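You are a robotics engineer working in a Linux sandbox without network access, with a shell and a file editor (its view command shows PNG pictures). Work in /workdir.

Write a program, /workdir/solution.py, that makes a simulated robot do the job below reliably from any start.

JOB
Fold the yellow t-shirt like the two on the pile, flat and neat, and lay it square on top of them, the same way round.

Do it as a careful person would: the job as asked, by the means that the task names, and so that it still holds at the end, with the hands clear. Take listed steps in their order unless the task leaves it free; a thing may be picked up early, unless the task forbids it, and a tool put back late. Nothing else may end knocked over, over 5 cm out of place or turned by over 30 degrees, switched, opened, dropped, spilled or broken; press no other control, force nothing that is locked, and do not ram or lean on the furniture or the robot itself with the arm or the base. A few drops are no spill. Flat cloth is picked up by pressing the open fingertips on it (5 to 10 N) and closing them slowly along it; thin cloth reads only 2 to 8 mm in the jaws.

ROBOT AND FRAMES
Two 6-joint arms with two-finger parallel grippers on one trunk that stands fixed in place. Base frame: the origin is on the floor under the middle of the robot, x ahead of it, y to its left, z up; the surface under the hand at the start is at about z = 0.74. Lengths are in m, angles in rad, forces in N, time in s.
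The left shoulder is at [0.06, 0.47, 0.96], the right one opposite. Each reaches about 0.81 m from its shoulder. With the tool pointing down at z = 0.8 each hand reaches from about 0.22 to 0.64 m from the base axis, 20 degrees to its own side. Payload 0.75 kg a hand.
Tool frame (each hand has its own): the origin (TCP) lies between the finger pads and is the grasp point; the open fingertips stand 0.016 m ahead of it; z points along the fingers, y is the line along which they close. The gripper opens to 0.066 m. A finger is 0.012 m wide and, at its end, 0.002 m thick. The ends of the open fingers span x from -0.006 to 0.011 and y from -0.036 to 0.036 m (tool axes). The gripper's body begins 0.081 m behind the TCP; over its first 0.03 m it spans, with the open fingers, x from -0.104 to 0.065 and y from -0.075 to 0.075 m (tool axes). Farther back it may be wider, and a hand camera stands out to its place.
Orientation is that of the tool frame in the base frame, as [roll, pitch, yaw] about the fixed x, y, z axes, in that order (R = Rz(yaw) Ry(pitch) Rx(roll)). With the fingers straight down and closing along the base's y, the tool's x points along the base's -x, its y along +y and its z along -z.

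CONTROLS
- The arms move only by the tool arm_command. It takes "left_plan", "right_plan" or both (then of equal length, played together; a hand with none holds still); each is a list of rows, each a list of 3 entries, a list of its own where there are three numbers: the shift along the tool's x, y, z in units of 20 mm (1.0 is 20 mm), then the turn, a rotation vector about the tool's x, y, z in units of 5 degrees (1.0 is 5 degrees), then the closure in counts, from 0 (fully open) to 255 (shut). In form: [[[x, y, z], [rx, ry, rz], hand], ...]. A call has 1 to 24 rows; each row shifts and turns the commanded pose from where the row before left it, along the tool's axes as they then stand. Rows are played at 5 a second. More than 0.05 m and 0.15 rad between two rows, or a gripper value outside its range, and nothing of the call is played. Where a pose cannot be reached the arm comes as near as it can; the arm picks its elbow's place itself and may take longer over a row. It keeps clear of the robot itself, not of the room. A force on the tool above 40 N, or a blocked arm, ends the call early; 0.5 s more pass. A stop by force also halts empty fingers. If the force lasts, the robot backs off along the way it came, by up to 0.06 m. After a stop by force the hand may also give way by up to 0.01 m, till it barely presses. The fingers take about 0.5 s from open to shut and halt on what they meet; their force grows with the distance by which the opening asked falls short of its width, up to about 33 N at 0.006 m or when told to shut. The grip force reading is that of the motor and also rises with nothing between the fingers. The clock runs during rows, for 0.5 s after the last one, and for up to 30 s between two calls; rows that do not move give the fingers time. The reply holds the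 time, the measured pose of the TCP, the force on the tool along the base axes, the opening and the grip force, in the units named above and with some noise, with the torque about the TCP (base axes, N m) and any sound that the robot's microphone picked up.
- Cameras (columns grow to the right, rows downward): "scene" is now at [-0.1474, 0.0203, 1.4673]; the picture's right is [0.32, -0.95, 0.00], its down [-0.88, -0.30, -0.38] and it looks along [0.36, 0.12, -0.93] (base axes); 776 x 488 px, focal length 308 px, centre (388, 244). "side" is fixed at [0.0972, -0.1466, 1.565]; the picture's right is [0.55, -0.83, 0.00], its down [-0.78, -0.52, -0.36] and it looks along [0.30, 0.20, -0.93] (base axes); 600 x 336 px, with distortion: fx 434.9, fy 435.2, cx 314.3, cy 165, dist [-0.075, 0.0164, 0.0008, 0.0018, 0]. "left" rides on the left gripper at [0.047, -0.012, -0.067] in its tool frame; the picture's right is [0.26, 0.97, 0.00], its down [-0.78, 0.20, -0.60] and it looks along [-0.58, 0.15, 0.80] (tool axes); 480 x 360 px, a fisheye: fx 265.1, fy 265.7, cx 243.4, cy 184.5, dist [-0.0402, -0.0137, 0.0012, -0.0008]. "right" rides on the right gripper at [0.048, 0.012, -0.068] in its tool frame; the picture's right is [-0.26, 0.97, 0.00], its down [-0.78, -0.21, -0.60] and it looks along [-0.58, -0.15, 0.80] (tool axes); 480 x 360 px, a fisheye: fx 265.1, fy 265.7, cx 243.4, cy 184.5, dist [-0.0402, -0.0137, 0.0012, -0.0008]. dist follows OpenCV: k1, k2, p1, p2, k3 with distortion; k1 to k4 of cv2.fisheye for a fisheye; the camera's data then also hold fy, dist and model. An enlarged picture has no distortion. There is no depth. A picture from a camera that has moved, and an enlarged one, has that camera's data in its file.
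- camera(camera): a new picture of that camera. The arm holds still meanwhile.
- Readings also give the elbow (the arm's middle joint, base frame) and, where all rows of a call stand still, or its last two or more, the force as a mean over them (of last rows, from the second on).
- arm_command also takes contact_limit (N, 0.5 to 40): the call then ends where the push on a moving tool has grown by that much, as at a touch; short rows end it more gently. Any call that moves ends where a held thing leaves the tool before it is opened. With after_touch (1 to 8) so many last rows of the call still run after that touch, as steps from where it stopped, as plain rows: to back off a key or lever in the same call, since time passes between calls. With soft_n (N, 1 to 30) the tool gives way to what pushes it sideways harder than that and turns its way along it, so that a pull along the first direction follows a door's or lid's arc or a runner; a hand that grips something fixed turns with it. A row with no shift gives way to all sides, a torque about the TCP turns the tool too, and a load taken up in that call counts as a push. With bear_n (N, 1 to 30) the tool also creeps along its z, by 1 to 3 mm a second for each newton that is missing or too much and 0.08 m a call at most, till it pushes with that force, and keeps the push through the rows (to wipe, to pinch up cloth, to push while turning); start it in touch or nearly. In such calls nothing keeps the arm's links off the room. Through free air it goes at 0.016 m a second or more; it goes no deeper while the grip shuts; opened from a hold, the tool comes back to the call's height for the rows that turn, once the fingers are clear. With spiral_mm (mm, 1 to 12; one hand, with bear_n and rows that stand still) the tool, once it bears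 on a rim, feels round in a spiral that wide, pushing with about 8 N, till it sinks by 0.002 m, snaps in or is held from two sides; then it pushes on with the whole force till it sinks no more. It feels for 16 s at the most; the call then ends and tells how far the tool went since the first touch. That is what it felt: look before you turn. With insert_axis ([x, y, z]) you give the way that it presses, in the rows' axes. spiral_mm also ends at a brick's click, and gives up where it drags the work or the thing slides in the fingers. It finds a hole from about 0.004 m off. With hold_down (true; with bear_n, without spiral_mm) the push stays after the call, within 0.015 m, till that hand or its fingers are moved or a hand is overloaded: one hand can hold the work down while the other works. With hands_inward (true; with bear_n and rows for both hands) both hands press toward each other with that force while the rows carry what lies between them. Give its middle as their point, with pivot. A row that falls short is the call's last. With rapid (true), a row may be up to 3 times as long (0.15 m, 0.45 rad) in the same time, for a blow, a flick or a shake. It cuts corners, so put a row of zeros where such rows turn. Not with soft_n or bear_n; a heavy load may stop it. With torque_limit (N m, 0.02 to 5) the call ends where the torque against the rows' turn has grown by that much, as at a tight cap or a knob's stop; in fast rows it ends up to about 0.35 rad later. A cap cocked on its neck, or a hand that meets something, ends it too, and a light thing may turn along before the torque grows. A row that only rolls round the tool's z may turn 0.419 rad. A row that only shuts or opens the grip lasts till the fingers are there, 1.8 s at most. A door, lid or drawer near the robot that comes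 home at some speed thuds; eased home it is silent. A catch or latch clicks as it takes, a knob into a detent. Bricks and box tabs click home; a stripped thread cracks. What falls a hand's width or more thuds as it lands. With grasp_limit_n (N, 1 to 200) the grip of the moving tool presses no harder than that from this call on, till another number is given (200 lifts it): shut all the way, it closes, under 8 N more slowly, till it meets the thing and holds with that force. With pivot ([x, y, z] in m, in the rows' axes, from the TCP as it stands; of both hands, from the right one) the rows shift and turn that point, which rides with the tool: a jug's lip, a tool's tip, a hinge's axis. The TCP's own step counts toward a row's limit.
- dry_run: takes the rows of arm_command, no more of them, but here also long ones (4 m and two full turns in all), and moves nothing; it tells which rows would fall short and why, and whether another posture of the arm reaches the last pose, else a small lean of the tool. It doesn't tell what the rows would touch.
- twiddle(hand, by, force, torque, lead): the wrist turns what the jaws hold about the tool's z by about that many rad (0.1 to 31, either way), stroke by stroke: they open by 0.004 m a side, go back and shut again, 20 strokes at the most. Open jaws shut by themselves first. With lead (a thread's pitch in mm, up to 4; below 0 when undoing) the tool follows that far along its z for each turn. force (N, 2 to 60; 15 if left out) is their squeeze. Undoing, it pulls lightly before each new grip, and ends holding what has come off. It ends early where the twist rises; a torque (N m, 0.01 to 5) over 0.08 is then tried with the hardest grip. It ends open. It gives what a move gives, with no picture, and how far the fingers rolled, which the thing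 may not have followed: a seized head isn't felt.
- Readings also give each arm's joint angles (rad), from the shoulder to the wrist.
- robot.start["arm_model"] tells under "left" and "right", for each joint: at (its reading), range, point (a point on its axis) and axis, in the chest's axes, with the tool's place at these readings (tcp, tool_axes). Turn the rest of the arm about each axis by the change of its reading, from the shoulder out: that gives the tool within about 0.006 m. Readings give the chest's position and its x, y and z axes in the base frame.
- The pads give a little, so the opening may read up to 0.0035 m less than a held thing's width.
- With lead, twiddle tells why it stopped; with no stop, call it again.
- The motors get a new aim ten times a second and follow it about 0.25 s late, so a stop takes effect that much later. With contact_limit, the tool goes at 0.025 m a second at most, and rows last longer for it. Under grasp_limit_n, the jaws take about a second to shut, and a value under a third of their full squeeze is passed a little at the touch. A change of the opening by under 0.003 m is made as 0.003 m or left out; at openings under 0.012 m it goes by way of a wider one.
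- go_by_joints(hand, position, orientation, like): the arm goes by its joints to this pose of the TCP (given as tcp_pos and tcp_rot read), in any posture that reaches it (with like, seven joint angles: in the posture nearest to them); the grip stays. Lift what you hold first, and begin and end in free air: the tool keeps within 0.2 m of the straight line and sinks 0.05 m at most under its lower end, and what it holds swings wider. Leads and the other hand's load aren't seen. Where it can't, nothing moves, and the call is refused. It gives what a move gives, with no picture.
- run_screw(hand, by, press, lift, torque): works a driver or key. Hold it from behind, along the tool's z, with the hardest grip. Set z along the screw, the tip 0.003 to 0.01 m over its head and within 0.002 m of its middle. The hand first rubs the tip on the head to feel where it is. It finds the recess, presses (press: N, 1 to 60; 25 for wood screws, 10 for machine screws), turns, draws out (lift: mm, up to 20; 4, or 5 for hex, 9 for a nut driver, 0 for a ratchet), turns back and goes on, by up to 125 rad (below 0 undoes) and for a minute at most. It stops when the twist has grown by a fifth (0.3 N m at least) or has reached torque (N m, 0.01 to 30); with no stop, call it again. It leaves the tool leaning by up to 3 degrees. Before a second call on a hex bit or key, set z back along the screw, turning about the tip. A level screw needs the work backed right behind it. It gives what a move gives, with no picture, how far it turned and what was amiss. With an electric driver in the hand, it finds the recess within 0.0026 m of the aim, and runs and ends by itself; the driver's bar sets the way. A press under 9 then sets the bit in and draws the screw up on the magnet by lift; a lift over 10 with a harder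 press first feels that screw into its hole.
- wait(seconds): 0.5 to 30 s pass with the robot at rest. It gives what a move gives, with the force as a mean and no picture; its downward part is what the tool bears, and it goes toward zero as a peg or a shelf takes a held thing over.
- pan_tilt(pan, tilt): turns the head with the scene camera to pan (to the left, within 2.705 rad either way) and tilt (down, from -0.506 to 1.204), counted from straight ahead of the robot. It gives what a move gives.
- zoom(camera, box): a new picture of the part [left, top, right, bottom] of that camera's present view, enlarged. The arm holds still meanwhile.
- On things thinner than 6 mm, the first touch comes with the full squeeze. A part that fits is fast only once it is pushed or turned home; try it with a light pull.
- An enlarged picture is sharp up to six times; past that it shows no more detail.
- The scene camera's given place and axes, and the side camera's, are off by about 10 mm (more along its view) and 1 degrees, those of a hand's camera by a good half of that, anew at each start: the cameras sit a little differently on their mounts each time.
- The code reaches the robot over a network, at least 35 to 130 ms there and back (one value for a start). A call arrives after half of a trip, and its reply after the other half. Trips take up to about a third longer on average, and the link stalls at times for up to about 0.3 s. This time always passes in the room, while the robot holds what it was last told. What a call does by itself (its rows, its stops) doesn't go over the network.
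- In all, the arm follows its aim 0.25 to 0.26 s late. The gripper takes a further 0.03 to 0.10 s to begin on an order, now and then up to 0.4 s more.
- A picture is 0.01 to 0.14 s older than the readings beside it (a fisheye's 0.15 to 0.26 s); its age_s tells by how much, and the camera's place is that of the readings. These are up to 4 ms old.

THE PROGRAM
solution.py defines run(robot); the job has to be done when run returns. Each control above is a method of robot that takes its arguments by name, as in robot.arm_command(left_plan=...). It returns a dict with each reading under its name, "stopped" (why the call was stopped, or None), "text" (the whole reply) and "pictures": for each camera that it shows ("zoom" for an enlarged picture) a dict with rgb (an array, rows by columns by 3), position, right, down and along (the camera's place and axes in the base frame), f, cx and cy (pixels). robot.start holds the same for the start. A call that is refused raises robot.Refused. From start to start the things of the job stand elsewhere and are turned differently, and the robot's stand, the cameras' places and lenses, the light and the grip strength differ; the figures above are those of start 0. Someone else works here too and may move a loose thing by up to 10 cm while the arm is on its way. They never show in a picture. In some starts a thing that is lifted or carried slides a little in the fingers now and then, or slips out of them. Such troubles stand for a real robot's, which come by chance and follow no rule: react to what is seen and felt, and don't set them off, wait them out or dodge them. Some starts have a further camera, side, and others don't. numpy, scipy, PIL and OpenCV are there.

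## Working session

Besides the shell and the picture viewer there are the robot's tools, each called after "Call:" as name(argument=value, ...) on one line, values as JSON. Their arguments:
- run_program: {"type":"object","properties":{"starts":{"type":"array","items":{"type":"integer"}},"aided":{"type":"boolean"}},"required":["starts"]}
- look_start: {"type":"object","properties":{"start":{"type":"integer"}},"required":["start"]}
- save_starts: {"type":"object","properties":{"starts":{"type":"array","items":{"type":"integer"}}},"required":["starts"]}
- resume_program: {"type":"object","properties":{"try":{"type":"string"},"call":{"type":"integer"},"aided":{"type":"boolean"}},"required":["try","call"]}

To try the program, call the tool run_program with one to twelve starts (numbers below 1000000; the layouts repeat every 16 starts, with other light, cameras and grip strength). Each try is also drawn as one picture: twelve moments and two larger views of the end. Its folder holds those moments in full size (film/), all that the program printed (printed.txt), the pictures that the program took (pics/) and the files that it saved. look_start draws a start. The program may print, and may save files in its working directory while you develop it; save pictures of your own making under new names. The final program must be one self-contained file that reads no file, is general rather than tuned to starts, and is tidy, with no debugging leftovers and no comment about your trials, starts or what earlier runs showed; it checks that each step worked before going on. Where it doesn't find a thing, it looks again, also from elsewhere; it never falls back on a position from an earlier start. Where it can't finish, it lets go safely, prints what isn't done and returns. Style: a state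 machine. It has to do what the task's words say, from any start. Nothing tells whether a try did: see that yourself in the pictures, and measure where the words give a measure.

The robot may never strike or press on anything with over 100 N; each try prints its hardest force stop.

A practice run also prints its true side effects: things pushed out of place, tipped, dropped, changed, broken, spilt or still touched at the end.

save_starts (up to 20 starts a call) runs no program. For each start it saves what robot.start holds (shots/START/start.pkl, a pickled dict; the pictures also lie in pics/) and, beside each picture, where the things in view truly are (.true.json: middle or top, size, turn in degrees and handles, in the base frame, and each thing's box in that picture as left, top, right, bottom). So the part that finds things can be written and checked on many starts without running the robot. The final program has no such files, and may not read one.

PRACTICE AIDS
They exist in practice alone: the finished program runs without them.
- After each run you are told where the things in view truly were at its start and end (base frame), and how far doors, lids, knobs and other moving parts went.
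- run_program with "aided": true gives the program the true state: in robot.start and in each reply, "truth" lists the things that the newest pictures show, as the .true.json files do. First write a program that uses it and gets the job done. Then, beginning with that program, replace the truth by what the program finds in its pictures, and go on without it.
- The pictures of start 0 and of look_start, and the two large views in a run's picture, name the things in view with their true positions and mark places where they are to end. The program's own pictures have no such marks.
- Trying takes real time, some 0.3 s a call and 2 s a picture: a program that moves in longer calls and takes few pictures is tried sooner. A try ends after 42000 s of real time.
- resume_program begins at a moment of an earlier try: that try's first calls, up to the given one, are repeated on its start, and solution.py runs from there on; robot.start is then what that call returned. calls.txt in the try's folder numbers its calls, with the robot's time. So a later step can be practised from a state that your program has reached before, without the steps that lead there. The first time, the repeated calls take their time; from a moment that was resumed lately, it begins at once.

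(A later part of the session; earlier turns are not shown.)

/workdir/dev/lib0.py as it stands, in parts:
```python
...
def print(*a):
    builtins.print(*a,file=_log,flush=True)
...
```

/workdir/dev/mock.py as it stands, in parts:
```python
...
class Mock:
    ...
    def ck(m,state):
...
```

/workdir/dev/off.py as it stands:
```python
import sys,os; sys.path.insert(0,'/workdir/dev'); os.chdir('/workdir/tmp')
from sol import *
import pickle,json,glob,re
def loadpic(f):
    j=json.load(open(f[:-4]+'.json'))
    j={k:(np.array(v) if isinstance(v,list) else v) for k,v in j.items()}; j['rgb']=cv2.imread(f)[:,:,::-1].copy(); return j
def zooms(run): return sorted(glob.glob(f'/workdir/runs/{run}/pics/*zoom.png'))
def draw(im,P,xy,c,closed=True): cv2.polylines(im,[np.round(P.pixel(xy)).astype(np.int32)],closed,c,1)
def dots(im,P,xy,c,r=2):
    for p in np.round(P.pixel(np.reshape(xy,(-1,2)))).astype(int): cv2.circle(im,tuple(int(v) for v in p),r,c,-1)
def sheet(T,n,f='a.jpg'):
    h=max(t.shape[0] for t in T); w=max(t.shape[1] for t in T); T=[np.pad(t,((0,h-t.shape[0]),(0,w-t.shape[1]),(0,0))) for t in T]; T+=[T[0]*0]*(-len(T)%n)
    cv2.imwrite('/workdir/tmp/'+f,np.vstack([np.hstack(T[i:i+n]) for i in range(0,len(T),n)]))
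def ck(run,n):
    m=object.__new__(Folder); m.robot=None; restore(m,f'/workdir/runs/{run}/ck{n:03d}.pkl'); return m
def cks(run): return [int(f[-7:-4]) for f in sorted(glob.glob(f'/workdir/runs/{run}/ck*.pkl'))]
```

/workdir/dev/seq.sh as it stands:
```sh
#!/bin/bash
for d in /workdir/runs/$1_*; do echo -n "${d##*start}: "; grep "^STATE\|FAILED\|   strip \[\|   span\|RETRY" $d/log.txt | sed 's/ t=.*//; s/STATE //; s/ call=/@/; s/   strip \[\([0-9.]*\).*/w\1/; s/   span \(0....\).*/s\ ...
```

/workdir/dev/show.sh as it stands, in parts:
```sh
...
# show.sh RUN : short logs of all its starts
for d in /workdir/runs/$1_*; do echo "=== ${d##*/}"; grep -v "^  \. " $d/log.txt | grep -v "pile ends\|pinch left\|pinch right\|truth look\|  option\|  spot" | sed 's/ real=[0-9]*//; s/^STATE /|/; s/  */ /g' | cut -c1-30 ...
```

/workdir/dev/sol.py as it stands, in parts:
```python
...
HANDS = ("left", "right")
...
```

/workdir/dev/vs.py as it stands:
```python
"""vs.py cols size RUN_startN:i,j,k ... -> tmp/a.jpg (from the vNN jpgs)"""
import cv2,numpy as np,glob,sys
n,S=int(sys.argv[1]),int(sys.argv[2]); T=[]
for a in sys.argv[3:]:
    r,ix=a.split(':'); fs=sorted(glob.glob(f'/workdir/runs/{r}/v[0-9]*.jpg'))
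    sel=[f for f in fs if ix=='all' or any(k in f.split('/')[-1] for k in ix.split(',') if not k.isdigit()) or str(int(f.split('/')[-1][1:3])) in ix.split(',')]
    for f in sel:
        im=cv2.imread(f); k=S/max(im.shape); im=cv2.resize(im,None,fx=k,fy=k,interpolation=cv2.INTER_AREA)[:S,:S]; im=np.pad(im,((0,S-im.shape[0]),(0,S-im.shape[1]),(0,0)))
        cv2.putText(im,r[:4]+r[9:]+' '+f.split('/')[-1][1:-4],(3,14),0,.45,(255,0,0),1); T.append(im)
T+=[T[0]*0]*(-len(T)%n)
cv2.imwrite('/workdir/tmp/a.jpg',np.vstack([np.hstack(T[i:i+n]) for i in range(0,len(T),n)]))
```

```bash
cd /workdir; dev/seq.sh 082; for d in runs/082_*; do echo ${d##*start} $(grep "result" $d/log.txt | tail -1); done; python3 dev/vs.py 6 260 $(for n in 286 288 289 290 291 293 295 296 297 299; do echo 082_start$n:check_strip,check_side,check_pile; done)
```

```text
286: assess@8 open_heap@12 !the shirt lies out of reach ! slide_shirt@12 assess@16 open_heap@20 spread@27 s0.391 lay_open@35 assess@37 hang_by_crease@41 stretch_crease@47 s0.337 check_strip@57 w0.169 hang_by_edge@61 unfold_side@67 check_side@71 hang_by_crease@75 stretch_crease@81 s0.345 check_strip@92 w0.158 take_strip@96 lay_on_pile@102 flatten@112 check_pile@119 
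288: assess@8 open_heap@12 !the shirt lies out of reach ! slide_shirt@12 assess@17 open_heap@21 spread@27 s0.385 lay_open@35 assess@37 hang_by_crease@41 stretch_crease@47 s0.348 check_strip@58 w0.182 hang_by_edge@62 unfold_side@68 check_side@72 hang_by_crease@76 stretch_crease@82 s0.351 check_strip@93 w0.165 take_strip@97 R['left'] lay_on_pile@109 flatten@119 check_pile@126 
289: assess@8 open_heap@12 spread@18 s0.387 lay_open@26 assess@28 hang_by_hem@32 assess@44 hang_by_crease@48 R['left'] stretch_crease@66 s0.310 check_strip@74 w0.162 hang_by_edge@78 unfold_side@83 check_side@87 hang_by_crease@91 R['left'] stretch_crease@115 s0.346 check_strip@126 w0.157 fetch_pile@130 check_strip@133 w0.157 take_strip@137 R['left'] lay_on_pile@146 flatten@156 check_pile@163 return_pile@166 
290: assess@8 open_heap@12 spread@18 s0.387 lay_open@26 assess@28 hang_by_crease@32 stretch_crease@38 s0.334 check_strip@48 w0.152 hang_by_edge@52 R['right'] unfold_side@64 check_side@68 hang_by_crease@72 stretch_crease@78 s0.349 check_strip@89 w0.177 hang_by_edge@93 unfold_side@99 check_side@103 hang_by_crease@107 stretch_crease@113 s0.345 check_strip@124 w0.158 take_strip@128 R['right'] lay_on_pile@140 flatten@150 check_pile@157 
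291: assess@10 open_heap@14 spread@20 s0.389 lay_open@28 assess@30 hang_by_crease@34 stretch_crease@40 s0.349 check_strip@51 w0.151 hang_by_edge@55 R['right'] unfold_side@67 check_side@71 hang_by_crease@75 stretch_crease@81 s0.336 check_strip@91 w0.15 take_strip@95 lay_on_pile@101 flatten@111 check_pile@118 
293: assess@8 open_heap@12 spread@18 s0.386 lay_open@26 assess@28 hang_by_crease@32 stretch_crease@38 s0.338 check_strip@48 w0.149 hang_by_edge@52 R['right'] unfold_side@69 check_side@73 hang_by_crease@77 stretch_crease@83 s0.337 check_strip@93 w0.176 hang_by_edge@97 unfold_side@104 check_side@108 hang_by_crease@112 R['right'] stretch_crease@136 s0.332 check_strip@146 w0.17 fetch_pile@150 check_strip@153 w0.17 take_strip@157 R['left'] lay_on_pile@181 flatten@191 check_pile@200 return_pile@203 
295: assess@8 open_heap@12 spread@18 s0.387 lay_open@26 assess@28 hang_by_crease@32 stretch_crease@38 s0.332 check_strip@48 w0.168 hang_by_edge@52 unfold_side@58 check_side@62 hang_by_crease@66 stretch_crease@72 s0.338 check_strip@82 w0.162 fetch_pile@86 check_strip@89 w0.162 take_strip@93 R['right'] lay_on_pile@104 flatten@114 check_pile@121 return_pile@124 
296: assess@8 open_heap@12 spread@18 s0.387 lay_open@26 assess@28 hang_by_crease@32 stretch_crease@38 s0.350 check_strip@49 w0.152 hang_by_edge@53 unfold_side@59 check_side@63 hang_by_crease@67 stretch_crease@73 s0.334 check_strip@83 w0.159 take_strip@87 R['right'] lay_on_pile@98 flatten@108 check_pile@115 
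297: assess@8 open_heap@12 !the shirt lies out of reach ! slide_shirt@12 assess@17 open_heap@21 spread@27 s0.386 lay_open@35 assess@37 hang_by_crease@41 stretch_crease@47 s0.336 check_strip@57 w0.157 hang_by_edge@61 R['right'] unfold_side@85 check_side@89 hang_by_crease@93 stretch_crease@99 s0.337 check_strip@109 w0.149 take_strip@113 lay_on_pile@119 flatten@129 check_pile@136 
299: assess@8 open_heap@12 spread@18 s0.386 lay_open@26 assess@28 hang_by_crease@32 stretch_crease@38 s0.345 check_strip@49 w0.166 hang_by_edge@53 unfold_side@59 check_side@63 hang_by_crease@67 stretch_crease@73 s0.332 check_strip@83 w0.155 fetch_pile@87 check_strip@90 w0.155 take_strip@94 lay_on_pile@100 flatten@110 check_pile@117 return_pile@122 
300: assess@8 open_heap@12 spread@19 s0.389 lay_open@27 assess@29 hang_by_crease@33 stretch_crease@39 s0.348 check_strip@50 w0.175 hang_by_edge@54 R['right'] unfold_side@64 !stopped in row 4 (right hand):! recover@68 assess@72 hang_by_hem@76 !the shirt lies out of reach ! slide_shirt@76 assess@80 hang_by_hem@84 R['right'] assess@104 hang_by_ends@108 spread@114 s0.356 s0.354 recover@138 assess@143 open_heap@147 R['left'] spread@164 s0.381 lay_open@171 assess@173 hang_by_hem@177 assess@189 hang_by_ends@193 
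301: assess@8 open_heap@12 spread@18 s0.387 lay_open@26 assess@28 hang_by_crease@32 stretch_crease@38 s0.348 check_strip@49 w0.153 hang_by_edge@53 R['left', 'right'] R['left'] unfold_side@71 check_side@75 hang_by_crease@79 stretch_crease@85 s0.345 check_strip@96 w0.171 take_strip@100 R['left', 'right'] lay_on_pile@111 !a hand fell short of its way ! recover@119 assess@124 hang_by_ends@128 spread@134 s0.218 s0.222 recover@145 assess@150 open_heap@154 !the shirt lies out of reach ! slide_shirt@154 assess@160 open_heap@164 spread@169 s0.388 lay_open@174 assess@176 hang_by_ends@180 
286 result size [0.005 0.016] low [ 0.004 -0.019] high [ 0.009 -0.003] turn -8.0 out 0.010
288 result size [0.002 0.015] low [ 0.003 -0.004] high [0.005 0.01 ] turn -2.0 out 0.008
289 result size [-0.015 0.011] low [0.006 0. ] high [-0.009 0.011] turn 0.0 out 0.007
290 result size [ 0.009 -0.002] low [-0.012 -0. ] high [-0.003 -0.002] turn 1.0 out 0.007
291 result size [-0.007 0.01 ] low [-0.01 -0.002] high [-0.017 0.008] turn 2.0 out 0.004
293 result size [0.03 0.029] low [-0.012 -0.02 ] high [0.018 0.009] turn -0.0 out 0.009
295 result size [0.009 0.012] low [-0.003 -0.007] high [0.006 0.005] turn -4.0 out 0.009
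296 result size [0.011 0.002] low [-0.003 -0.006] high [ 0.007 -0.003] turn -14.0 out 0.008
297 result size [-0.005 0.008] low [-0.012 -0.004] high [-0.016 0.004] turn -0.0 out 0.006
299 result size [0.01 0.009] low [-0.004 -0.003] high [0.006 0.007] turn 2.0 out 0.004
300
301
```

View /workdir/tmp/a.jpg

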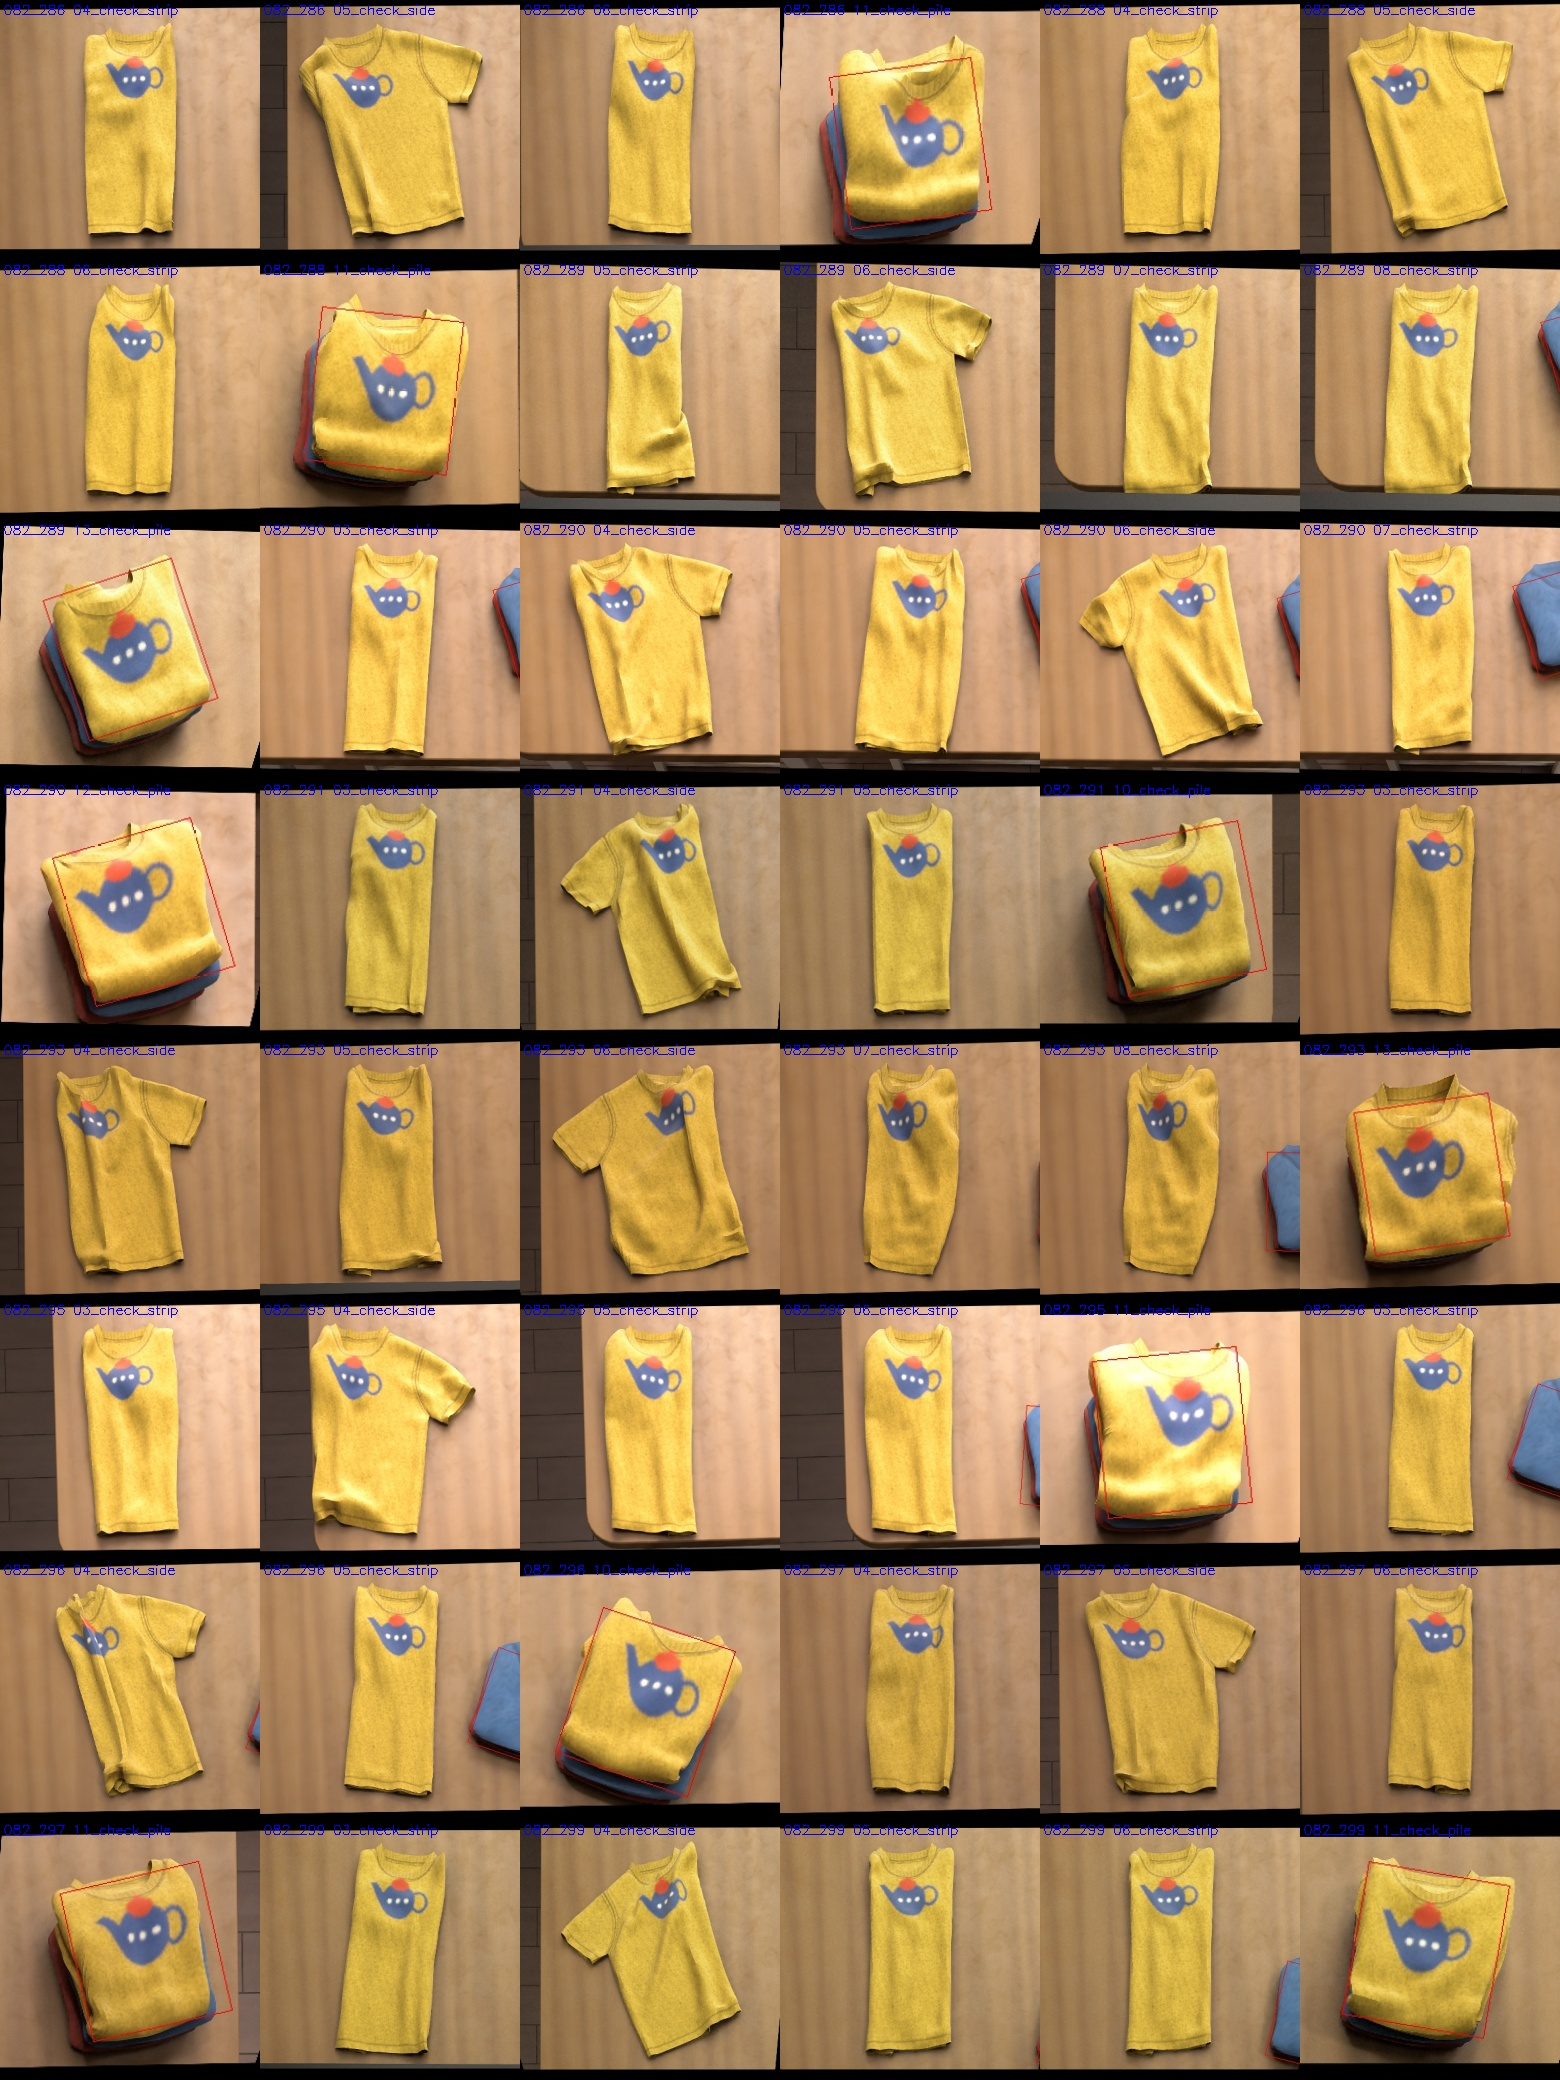

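```bash
cd /workdir/runs; awk '/STATE take_strip/{f=1} /STATE assess/{if(f)exit} f' 082_start301/log.txt | cut -c1-420 | sed 's/real=[0-9]* //'; echo; awk '/STATE hang_by_edge/{f=1} /STATE assess/{if(f)exit} f' 082_start300/log.txt | cut -c1-420 | sed 's/real=[0-9]* //'; cd ..; python3 dev/vs.py 6 260 082_start301:all 082_start300:all
```

```text
STATE take_strip call=100 t=158.3 real=1201
   pinch left meet [0.434 0.151] place [0.428 0.152] cost 0.46 fingers [-0.039 -0.563 -0.825] y [ 0.998 -0.07   0.   ] right meet [0.426 0.035] place [0.42  0.035] cost 0.25 fingers [ 0.033  0.478 -0.878] y [-0.998  0.07  -0.   ]
  . t=162.2 n=15 l:[0.426 0.153 0.79 ] lag[-2  1  5] F[-7  4  3] o=57.7 r:[0.421 0.031 0.788] lag[ 2 -4  3] F[-7 -8  4] o=57.7
  . t=163.4 n=3 l:[0.428 0.15  0.752] lag[-1  0  5] F[-7  5  7] o=58.0 r:[0.42  0.035 0.751] lag[ 2 -3  4] F[ -8 -10   5] o=58.0
  . t=164.2 n=1 l:[0.43  0.149 0.752] lag[ 1 -2 10] F[-7  5 11] o=58.0 r:[0.421 0.038 0.75 ] lag[ 3 -1  8] F[ -8 -10  10] o=58.0
  . t=164.9 n=1 r:[0.422 0.039 0.75 ] lag[ 4  1 12] F[-7 -9 11] o=58.0
   roll left 0.3 T[0.07, 0.4, -0.22] right 0.1 T[-0.27, 0.47, 0.23]
   depth left 0.0110
   depth right 0.0110
  . t=167.4 n=9 l:[0.432 0.149 0.764] lag[-3 -1 -6] F[ 5 -5 -7] o=4.7 r:[0.422 0.035 0.754] lag[ -3  -3 -16] F[ 8 10 -6] o=5.2
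   RETRY ['left', 'right']
  . t=169.8 n=9 l:[0.432 0.15  0.753] lag[ 3 -1 -3] F[10 -4 -7] o=57.7 r:[0.424 0.036 0.75 ] lag[ 6 -2 -6] F[11 11 -4] o=58.2
  . t=170.5 n=1 l:[0.43  0.151 0.753] lag[ 1  0 -3] F[10 -4 -6] o=57.7 r:[0.422 0.035 0.751] lag[ 4 -3 -5] F[11 11 -2] o=58.2
  . t=171.7 n=3 l:[0.43  0.145 0.754] lag[ 1 -2  7] F[-4  3  5] o=57.7 r:[0.419 0.041 0.752] lag[ 0 -2  5] F[ -8 -10   7] o=58.2
  . t=172.4 n=1 l:[0.431 0.144 0.753] lag[ 2 -3 11] F[-6  5 14] o=57.7 r:[0.42  0.043 0.751] lag[2 1 9] F[-6 -9 10] o=58.5
   roll left -3.3 T[0.06, 0.41, -0.28] right -3.3 T[-0.29, 0.42, 0.19]
   depth left 0.0110
   depth right 0.0110
  . t=174.9 n=9 l:[0.431 0.146 0.764] lag[-4 -1 -6] F[ 3 -3 -8] o=6.0 r:[0.421 0.04  0.755] lag[ -3  -2 -15] F[ 6  8 -7] o=6.8
STATE lay_on_pile call=111 t=174.9 real=1332
  . t=177.1 n=8 l:[0.429 0.149 0.999] lag[ -5  -5 -11] F[-1 -4 -7] o=6.0 r:[0.42  0.03  0.995] lag[ -5   5 -15] F[ 1  4 -5] o=6.5
   pile ends [29.074 31.756 35.555 32.873] [0.803 0.817 1.626 0.754]
   pile ends [27.767 32.798 37.737 32.706] [0.752 0.815 1.71  0.723]
   pile again [-0.  0.]
  . t=179.7 n=9 l:[ 0.433 -0.176  0.974] lag[-2 -1  6] F[-1  1  3] o=5.7 r:[ 0.473 -0.285  0.974] lag[-3 11  6] F[0 2 4] o=6.5
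  . t=181.9 n=12 l:[ 0.341 -0.207  0.873] lag[74 25 65] F[0 0 3] o=5.7 r:[ 0.372 -0.322  0.862] lag[63 32 54] F[ 8  2 -5] o=6.5
   TEXT ['time_s: 181.9', "left hand out of reach, approached as far as the arm can: row 7 (row 7: the arm can't take that pose from this posture; short by 0.015 m and 0.017 rad)"]
   FAILED a hand fell short of its way 
STATE recover call=119 t=181.9 real=1413
  . t=187.3 n=23 l:[0.458 0.195 0.766] lag[-2  5  1] F[-10   8   6] o=5.7 r:[0.489 0.084 0.758] lag[ 29 -26  -7] F[ 4 -1  2] o=6.5
STATE release call=120 t=187.3 real=1469
  . t=188.8 n=4 l:[0.455 0.216 0.874] lag[ -5   1 -16] F[ 0  0 -6] o=31.7
  . t=190.6 n=5 r:[0.466 0.072 0.862] lag[  6 -13 -28] F[ 0  2 -5] o=32.5
   by joints left [ 0.001 -0.001 -0.   ] None [-0.489, -0.71, 0.0, 2.316, 0.281, 1.429, -1.216]
   by joints right [ 0.    -0.001 -0.002] None [-0.478, -0.691, 0.0, 2.307, 0.272, 1.419, -1.204]

STATE hang_by_edge call=54 t=70.4 real=441
   option 1 left 0.76 0.02 [0.7  0.14] [-0.966 -0.259]
   option -1 left 0.39 0.02 [0.67 0.26] [-0.966 -0.259]
   pinch left meet [0.583 0.149] place [0.583 0.149] cost 0.27 fingers [ 0.094 -0.28  -0.955] y [0.948 0.319 0.   ] right meet [0.274 0.14 ] place [0.274 0.14 ] cost 0.12 fingers [ 0.     0.389 -0.921] y [-1.  0.  0.]
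  . t=75.2 n=17 l:[0.583 0.152 0.791] lag[1 3 6] F[-4  2  3] o=42.4 r:[0.279 0.136 0.785] lag[ 5 -3  0] F[ -5 -14   2] o=42.1
  . t=76.5 n=3 l:[0.584 0.15  0.752] lag[1 4 5] F[-6  3  4] o=42.4 r:[0.279 0.142 0.757] lag[ 9  0 10] F[ -4 -13  12] o=42.1
  . t=77.3 n=1 l:[0.584 0.15  0.747] lag[2 4 5] F[-8  3  5] o=42.4
  . t=78.1 n=1 l:[0.585 0.149 0.746] lag[2 3 8] F[-12   6   8] o=42.4
   roll left -0.2 T[0.22, 0.33, -0.14] right -1.1 T[-0.33, 0.18, 0.1]
   depth left 0.0110
   depth right 0.0110
  . t=81.5 n=9 l:[0.576 0.148 0.752] lag[ -6   2 -18] F[ 2 -2 -7] o=5.5 r:[0.276 0.139 0.757] lag[  5  -3 -13] F[ 7 16 -5] o=2.1
   RETRY ['right']
  . t=84.3 n=9 r:[0.283 0.143 0.758] lag[13  1  2] F[6 9 4] o=41.3
  . t=85.1 n=1 r:[0.283 0.142 0.758] lag[12  0  2] F[ 8 17  3] o=41.3
  . t=86.3 n=3 r:[0.282 0.14  0.758] lag[12  1 11] F[4 6 9] o=41.6
   roll right -3.0 T[-0.47, 0.24, 0.11]
   depth right 0.0110
  . t=90.2 n=9 r:[0.276 0.135 0.757] lag[  6  -4 -13] F[ 3  3 -2] o=2.6
STATE unfold_side call=64 t=90.2 real=641
  . t=91.2 n=2 l:[0.577 0.147 0.801] lag[ -5   1 -19] F[ 1 -2 -6] o=5.5 r:[0.276 0.132 0.797] lag[  6  -7 -23] F[ 3  5 -6] o=2.6
  . t=94.2 n=12 l:[0.67  0.046 1.078] lag[-11 -10  -2] F[-14   7  -2] o=5.2 r:[ 0.369 -0.031  1.069] lag[  9  -1 -11] F[12 12  2] o=2.6
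  . t=98.2 n=17 l:[0.61  0.282 0.772] lag[ -8  -6 -13] F[16 -6 -7] o=5.2 r:[0.316 0.198 0.794] lag[17 -3  9] F[ 1 -3  5] o=2.6
  . t=99.5 n=6 l:[0.616 0.295 0.773] lag[-11 -16 -92] F[6 0 0] o=22.1 r:[0.298 0.21  0.809] lag[ 18  -8 -56] F[ -8 -20   2] o=21.6
   TEXT ['time_s: 99.5', 'stops so far: 2, the hardest at 41 N', 'stopped in row 4 (right hand): the force on the tool passed its limit at 40 N (the readings are from after the stop); the commanded pose is now the measured one']
   FAILED stopped in row 4 (right hand): the force on the tool passed its limit at 40 N (the readings are from after the stop); the commanded pose is now the measured one 
STATE recover call=68 t=99.5 real=743
STATE release call=68 t=99.5 real=743
  . t=101.0 n=4 l:[0.613 0.32  0.876] lag[ -3   0 -14] F[ 2  0 -6] o=32.2
  . t=102.8 n=5 r:[0.298 0.181 0.866] lag[  0  -4 -24] F[ 1  3 -6] o=32.5
   by joints left [ 0.     0.    -0.002] None [-0.487, -0.707, 0.0, 2.316, 0.278, 1.431, -1.215]
   by joints right [ 0.001 -0.001 -0.002] None [-0.471, -0.686, 0.0, 2.307, 0.276, 1.417, -1.197]
```

View /workdir/tmp/a.jpg

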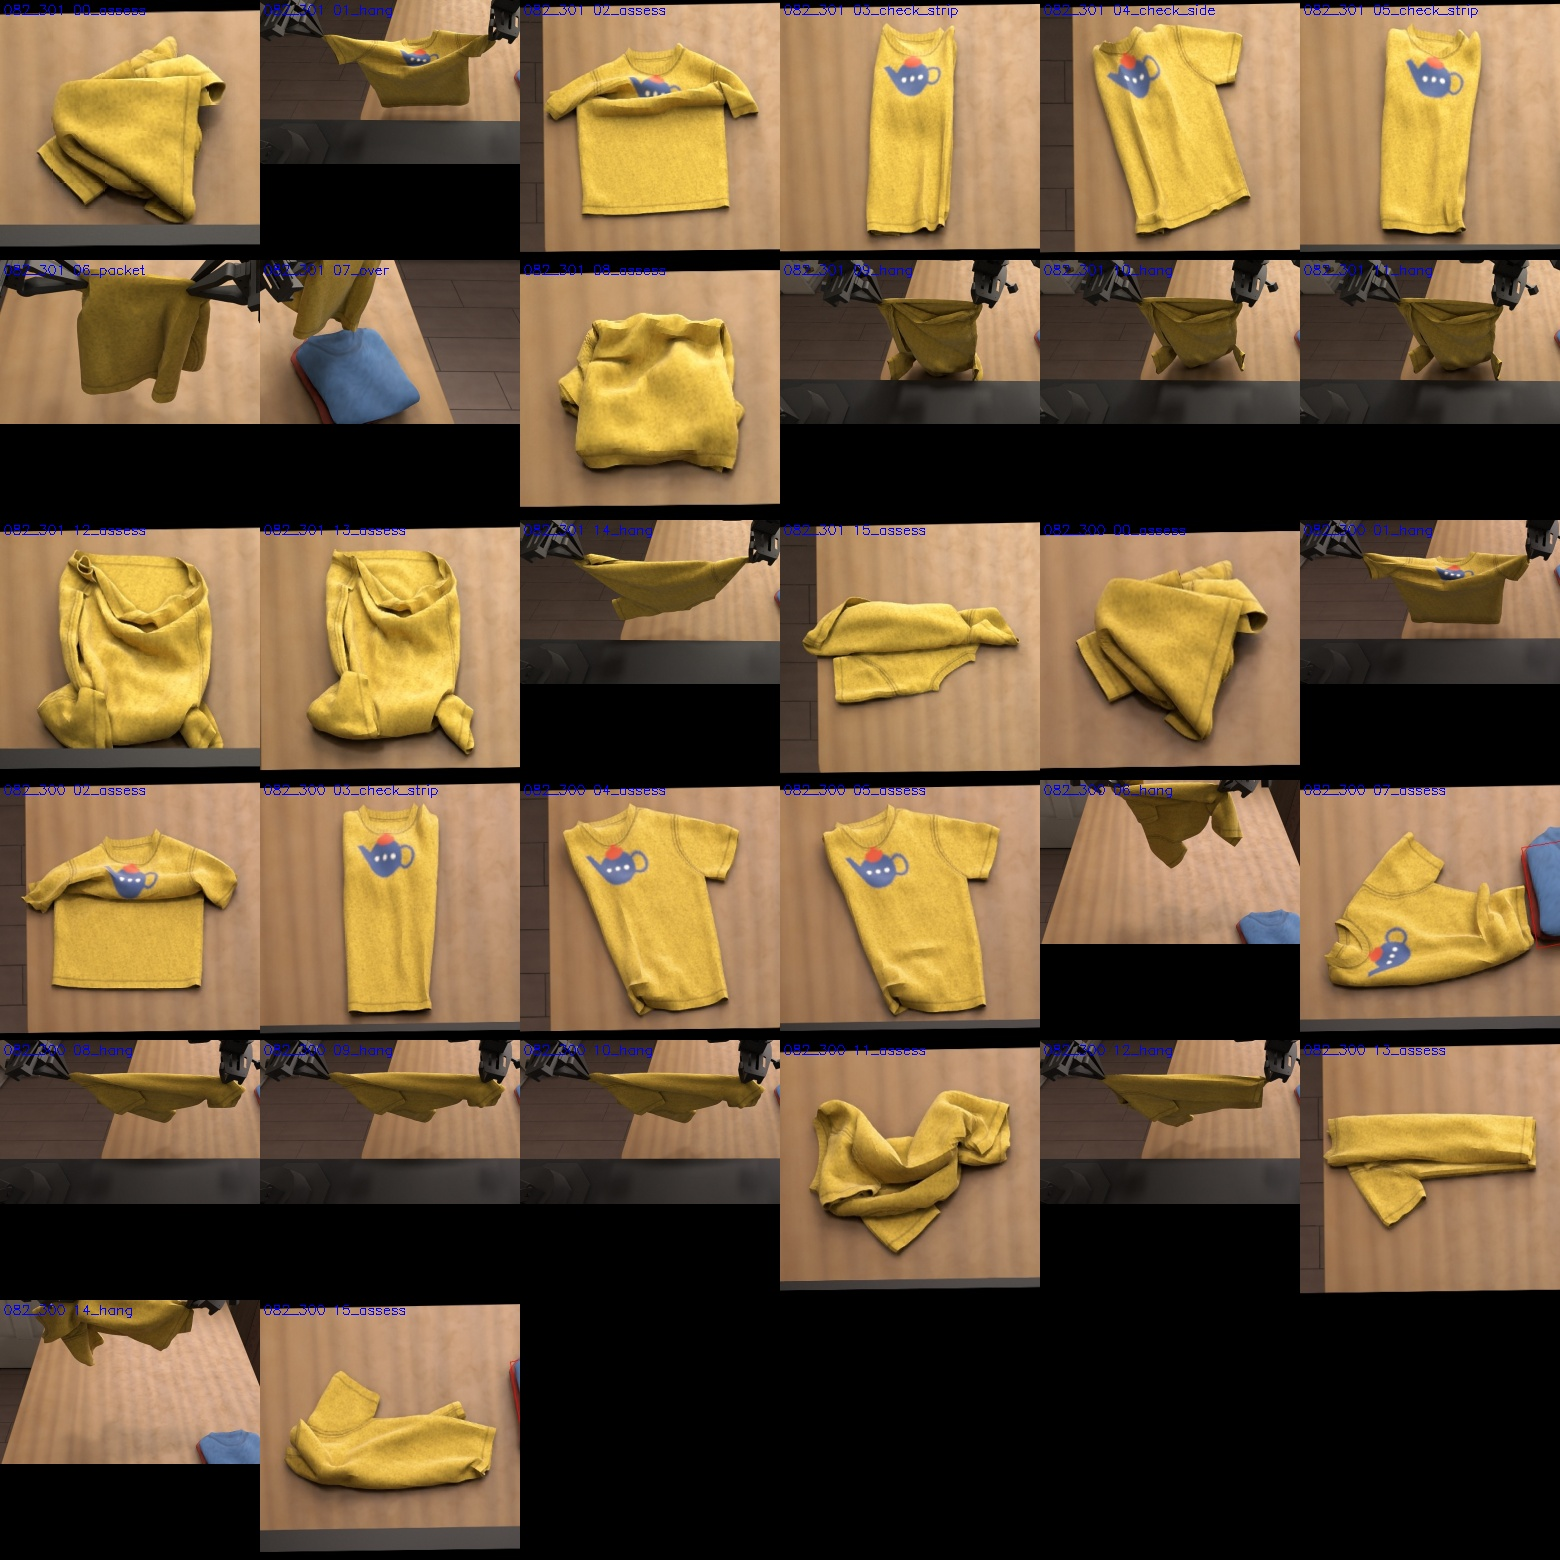

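```bash
cd /workdir/dev; sed -n 110,122p ../runs/082_start301/calls.txt | cut -c1-200; python3 - <<'EOF'
from off import *
m=ck('082_start301',119)
r=m.arms.reading
for h in HANDS: print(h,r[h+'_joint angles'],r[h+'_tcp_pos'],r[h+'_tcp_rot'],r[h+'_elbow'])
s=pickle.load(open('/workdir/shots/1/start.pkl','rb'))
for j in s['arm_model']['left']['joints']: print(j)
print(r['text'])
EOF
cat mock.py
```

```text
110 172.4 s arm_command
111 174.9 s arm_command
112 177.1 s arm_command
113 177.1 s zoom
114 177.2 s zoom
115 177.3 s zoom
116 179.7 s arm_command
117 179.7 s zoom
118 179.8 s zoom
119 181.9 s arm_command
120 187.3 s arm_command
121 188.8 s arm_command
122 190.6 s arm_command
left [1.176, 0.887, 0.0, 1.143, 1.424, 0.014, -1.491] [0.3336, -0.1937, 0.8817] [3.023, 1.107, 1.819] [0.1639, 0.2212, 1.104]
right [-0.101, 0.485, 0.0, 2.014, 0.995, 1.429, -2.595] [0.3781, -0.3356, 0.8705] [-3.047, 1.119, -1.171] [0.2509, -0.4892, 1.1981]
"""kinematic mock: checks row limits, reach and python errors; the shirt is a polygon set by state"""
import sys; sys.path.insert(0,'/workdir/dev')
from off import *
import sol
HALF=np.array([(.025,.004),(.046,0),(.056,.011),(.14,.048),(.215,.1),(.18,.165),(.145,.165),(.145,.385)]); FOLD=np.array([(.025,.009),(.046,0),(.056,.013),(.07,.03),(.075,.385)])
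CORN=np.vstack([HALF[:-1],[(.085,.385)]]); MIRROR=int(os.environ.get('MIRROR',0))
def shape(a,b): return np.vstack([a,b[::-1]*[-1,1]])
UPS=np.array([(.025,.009),(.046,0),(.056,.013),(.13,.035),(.215,.04),(.19,.11),(.145,.11),(.145,.31)])
CAM=dict(position=np.array([-.119,0,1.493]),right=np.array([0,-1.,0]),down=np.array([-.7513,0,-.66]),along=np.array([.66,0,-.7513]),f=308.,cx=388.,cy=244.)
class Mock:
    class Refused(Exception): pass
    def __init__(s,n):
        s.table,s.pile,s.poly=pickle.load(open('layouts.pkl','rb'))[n]; s.h=.004; s.print=None; s.t=0
        s.p={h:np.array([.33,y,1.02]) for h,y in zip(HANDS,(.11,-.15))}; s.R={h:tool_rotation(0) for h in HANDS}; s.o={h:.066 for h in HANDS}; s.start=s.reply(); s.worst=1; s.gap=1; s.hit={}
    def reply(s,**k):
        r=dict(stopped=None,text='',time_s=round(s.t,1),**k)
        for h in HANDS: r.update({h+'_joint angles':[0]*7,h+'_tcp_pos':s.p[h].copy(),h+'_tcp_rot':s.R[h].as_euler('xyz'),h+'_opening':max(s.o[h],.003),h+'_ft_force':[0,0,0],h+'_ft_torque':[0,0,0]})
        return r
    def pan_tilt(s,**k): return s.reply()
    def go_by_joints(s,**k): return s.reply()
    def wait(s,seconds): return s.reply()
    def arm_command(s,**k):
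        plans={h:k[h+'_plan'] for h in HANDS if h+'_plan' in k}; n=len(list(plans.values())[0]); assert n<=24 and all(len(p)==n for p in plans.values()); s.t+=.2*n+.6; m=3 if k.get('rapid') else 1
        for i in range(n):
            for h,p in plans.items():
                d,w,g=p[i]; assert np.linalg.norm(d)*.02<=.05*m and np.linalg.norm(w)*np.radians(5)<=.15*m and 0<=g<=255,(d,w,g)
                s.p[h]=s.p[h]+s.R[h].apply(d)*.02; s.R[h]=s.R[h]*Rotation.from_rotvec(np.array(w)*np.radians(5)); s.o[h]=.066*(1-g/255)
                s.worst=min(s.worst,reach_margin(h,s.tip(h),s.R[h]))
                H=hand_points(s.tip(h),s.R[h]); box=Box(s.pile,[1,0]).corners()
                for name,d in(('deck',np.minimum(DECK_X-H[:,0],DECK_Z-H[:,2]).max()),('table',(TABLE_Z-H[:,2]).max()),('pile',np.minimum(depth_in(box,H),TABLE_Z+.045-H[:,2]).max())):
                    if d>0: s.hit[name,s.state,h]=round(max(s.hit.get((name,s.state,h),0),d),3)
            s.gap=min(s.gap,hands_gap(*[(s.tip(h),s.R[h]) for h in HANDS]))
        return s.reply()
    def tip(s,h): return s.p[h]+s.R[h].apply(FINGERTIP)
    def render(s,c):
        c=dict(c,rgb=np.full((488,776,3),(70,50,45),np.uint8)); v=View(c)
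        def fill(P,col): cv2.fillPoly(c['rgb'],[np.round(v.pixel(P)*16).astype(np.int32)],col,cv2.LINE_AA,4)
        fill([at(p,0) for p in s.table],(200,155,110)); fill([at(p,.03) for p in s.pile],(90,125,175)); B=Box(s.pile,[-1,0]).frame; fill([at(B.world([.04*np.cos(a),-.085+.04*np.sin(a)]),.03) for a in np.linspace(0,np.pi,9)],(70,100,150)); fill([at(p,s.h) for p in s.poly],(215,180,55))
        if s.print is not None: fill([at(s.print+.02*heading(a),s.h) for a in range(6)],(50,60,130))
        for h in HANDS:
            if s.o[h]<.001 and s.state=='survey': fill(s.tip(h)+s.R[h].apply([[0,0,0],[0,.04,-.07],[0,-.04,-.07]]),(40,40,40))
        return c
    def camera(s,camera): return s.reply(pictures={'scene':s.render(CAM)})
    def zoom(s,camera,box):
        k=min(776/(box[2]-box[0]),488/(box[3]-box[1])); return s.reply(pictures={'zoom':s.render(dict(CAM,f=308*k,cx=388+(388-(box[0]+box[2])/2)*k,cy=244+(244-(box[1]+box[3])/2)*k))})
def play(n):
    r=Mock(n); r.state=None; seq=[]
    def ck(m,state):
        prev,new=r.state,state.__name__; r.state=m.state_name=new; seq.append(new); log('STATE',new,r.t)
        if new=='recover': raise KeyboardInterrupt
        if new=='tuck_sides': m.span=.35
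        if new=='slide_shirt':
            d=sliding_shift(m.wanted,m.shirt.outline,m.table,m.pile); print('  slide',d)
            if d is not None:
                r.poly=r.poly+.9*d
                if r.print is not None: r.print=r.print+.9*d
        if prev=='lay_open':
            f=Frame(m.spot.world([0,.06]),-m.spot.v); H=HALF.copy(); H[-1,1]=.27
            r.poly=f.world(shape(H,H)); r.print=None if MIRROR else f.world([0,.08])
        if prev=='hang_by_hem': r.poly=m.spot.world(shape(HALF,HALF)); r.print=m.spot.world([0,.08])
        if prev=='stretch_crease': r.f=m.spot; r.poly=r.f.world(shape(FOLD,FOLD)); r.print=r.f.world([0,.08])
        if new=='fetch_pile': r.home=r.pile; r.pile=r.pile+fetching_shift(m.table,m.pile); print('  shift',fetching_shift(m.table,m.pile))
        if prev=='lay_on_pile': B=Box(r.pile,[-1,0]).frame; r.poly=B.world([(-.09,.1),(.09,.1),(.095,-.1),(-.095,-.1)]); r.h=.05; r.print=r.pile.mean(0)
    push=Folder.push_pile
    def pushing(m,goal):
        push(m,goal)
        if r.state=='return_pile': r.pile=r.poly=r.home; r.print=r.pile.mean(0)
    Folder.push_pile=pushing
    sol.checkpoint=ck; c=Counted(r)
    try: Folder(c).run()
    except KeyboardInterrupt: pass
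    Folder.push_pile=push
    print(n,f't={r.t:.0f} reach {r.worst:.4f} gap {r.gap:.3f}',' '.join(x[:6] for x in seq[5:]),r.hit, np.round(getattr(r,'f',Frame([0,0],[1,0])).origin,2),np.round(getattr(r,'f',Frame([0,0],[1,0])).v,2))
if __name__=='__main__':
    sol.keep=lambda *a,**k:None
    for a in sys.argv[1:]:
        if '=' in a: k,v=a.split('='); setattr(sol,k,eval(v) if v[0] in 'TF0123456789.' else v)
        else: open('log.txt','a').write(f'=== {a}\n'); play(int(a))Traceback (most recent call last):
  File "<stdin>", line 6, in <module>
KeyError: 'joints'
```

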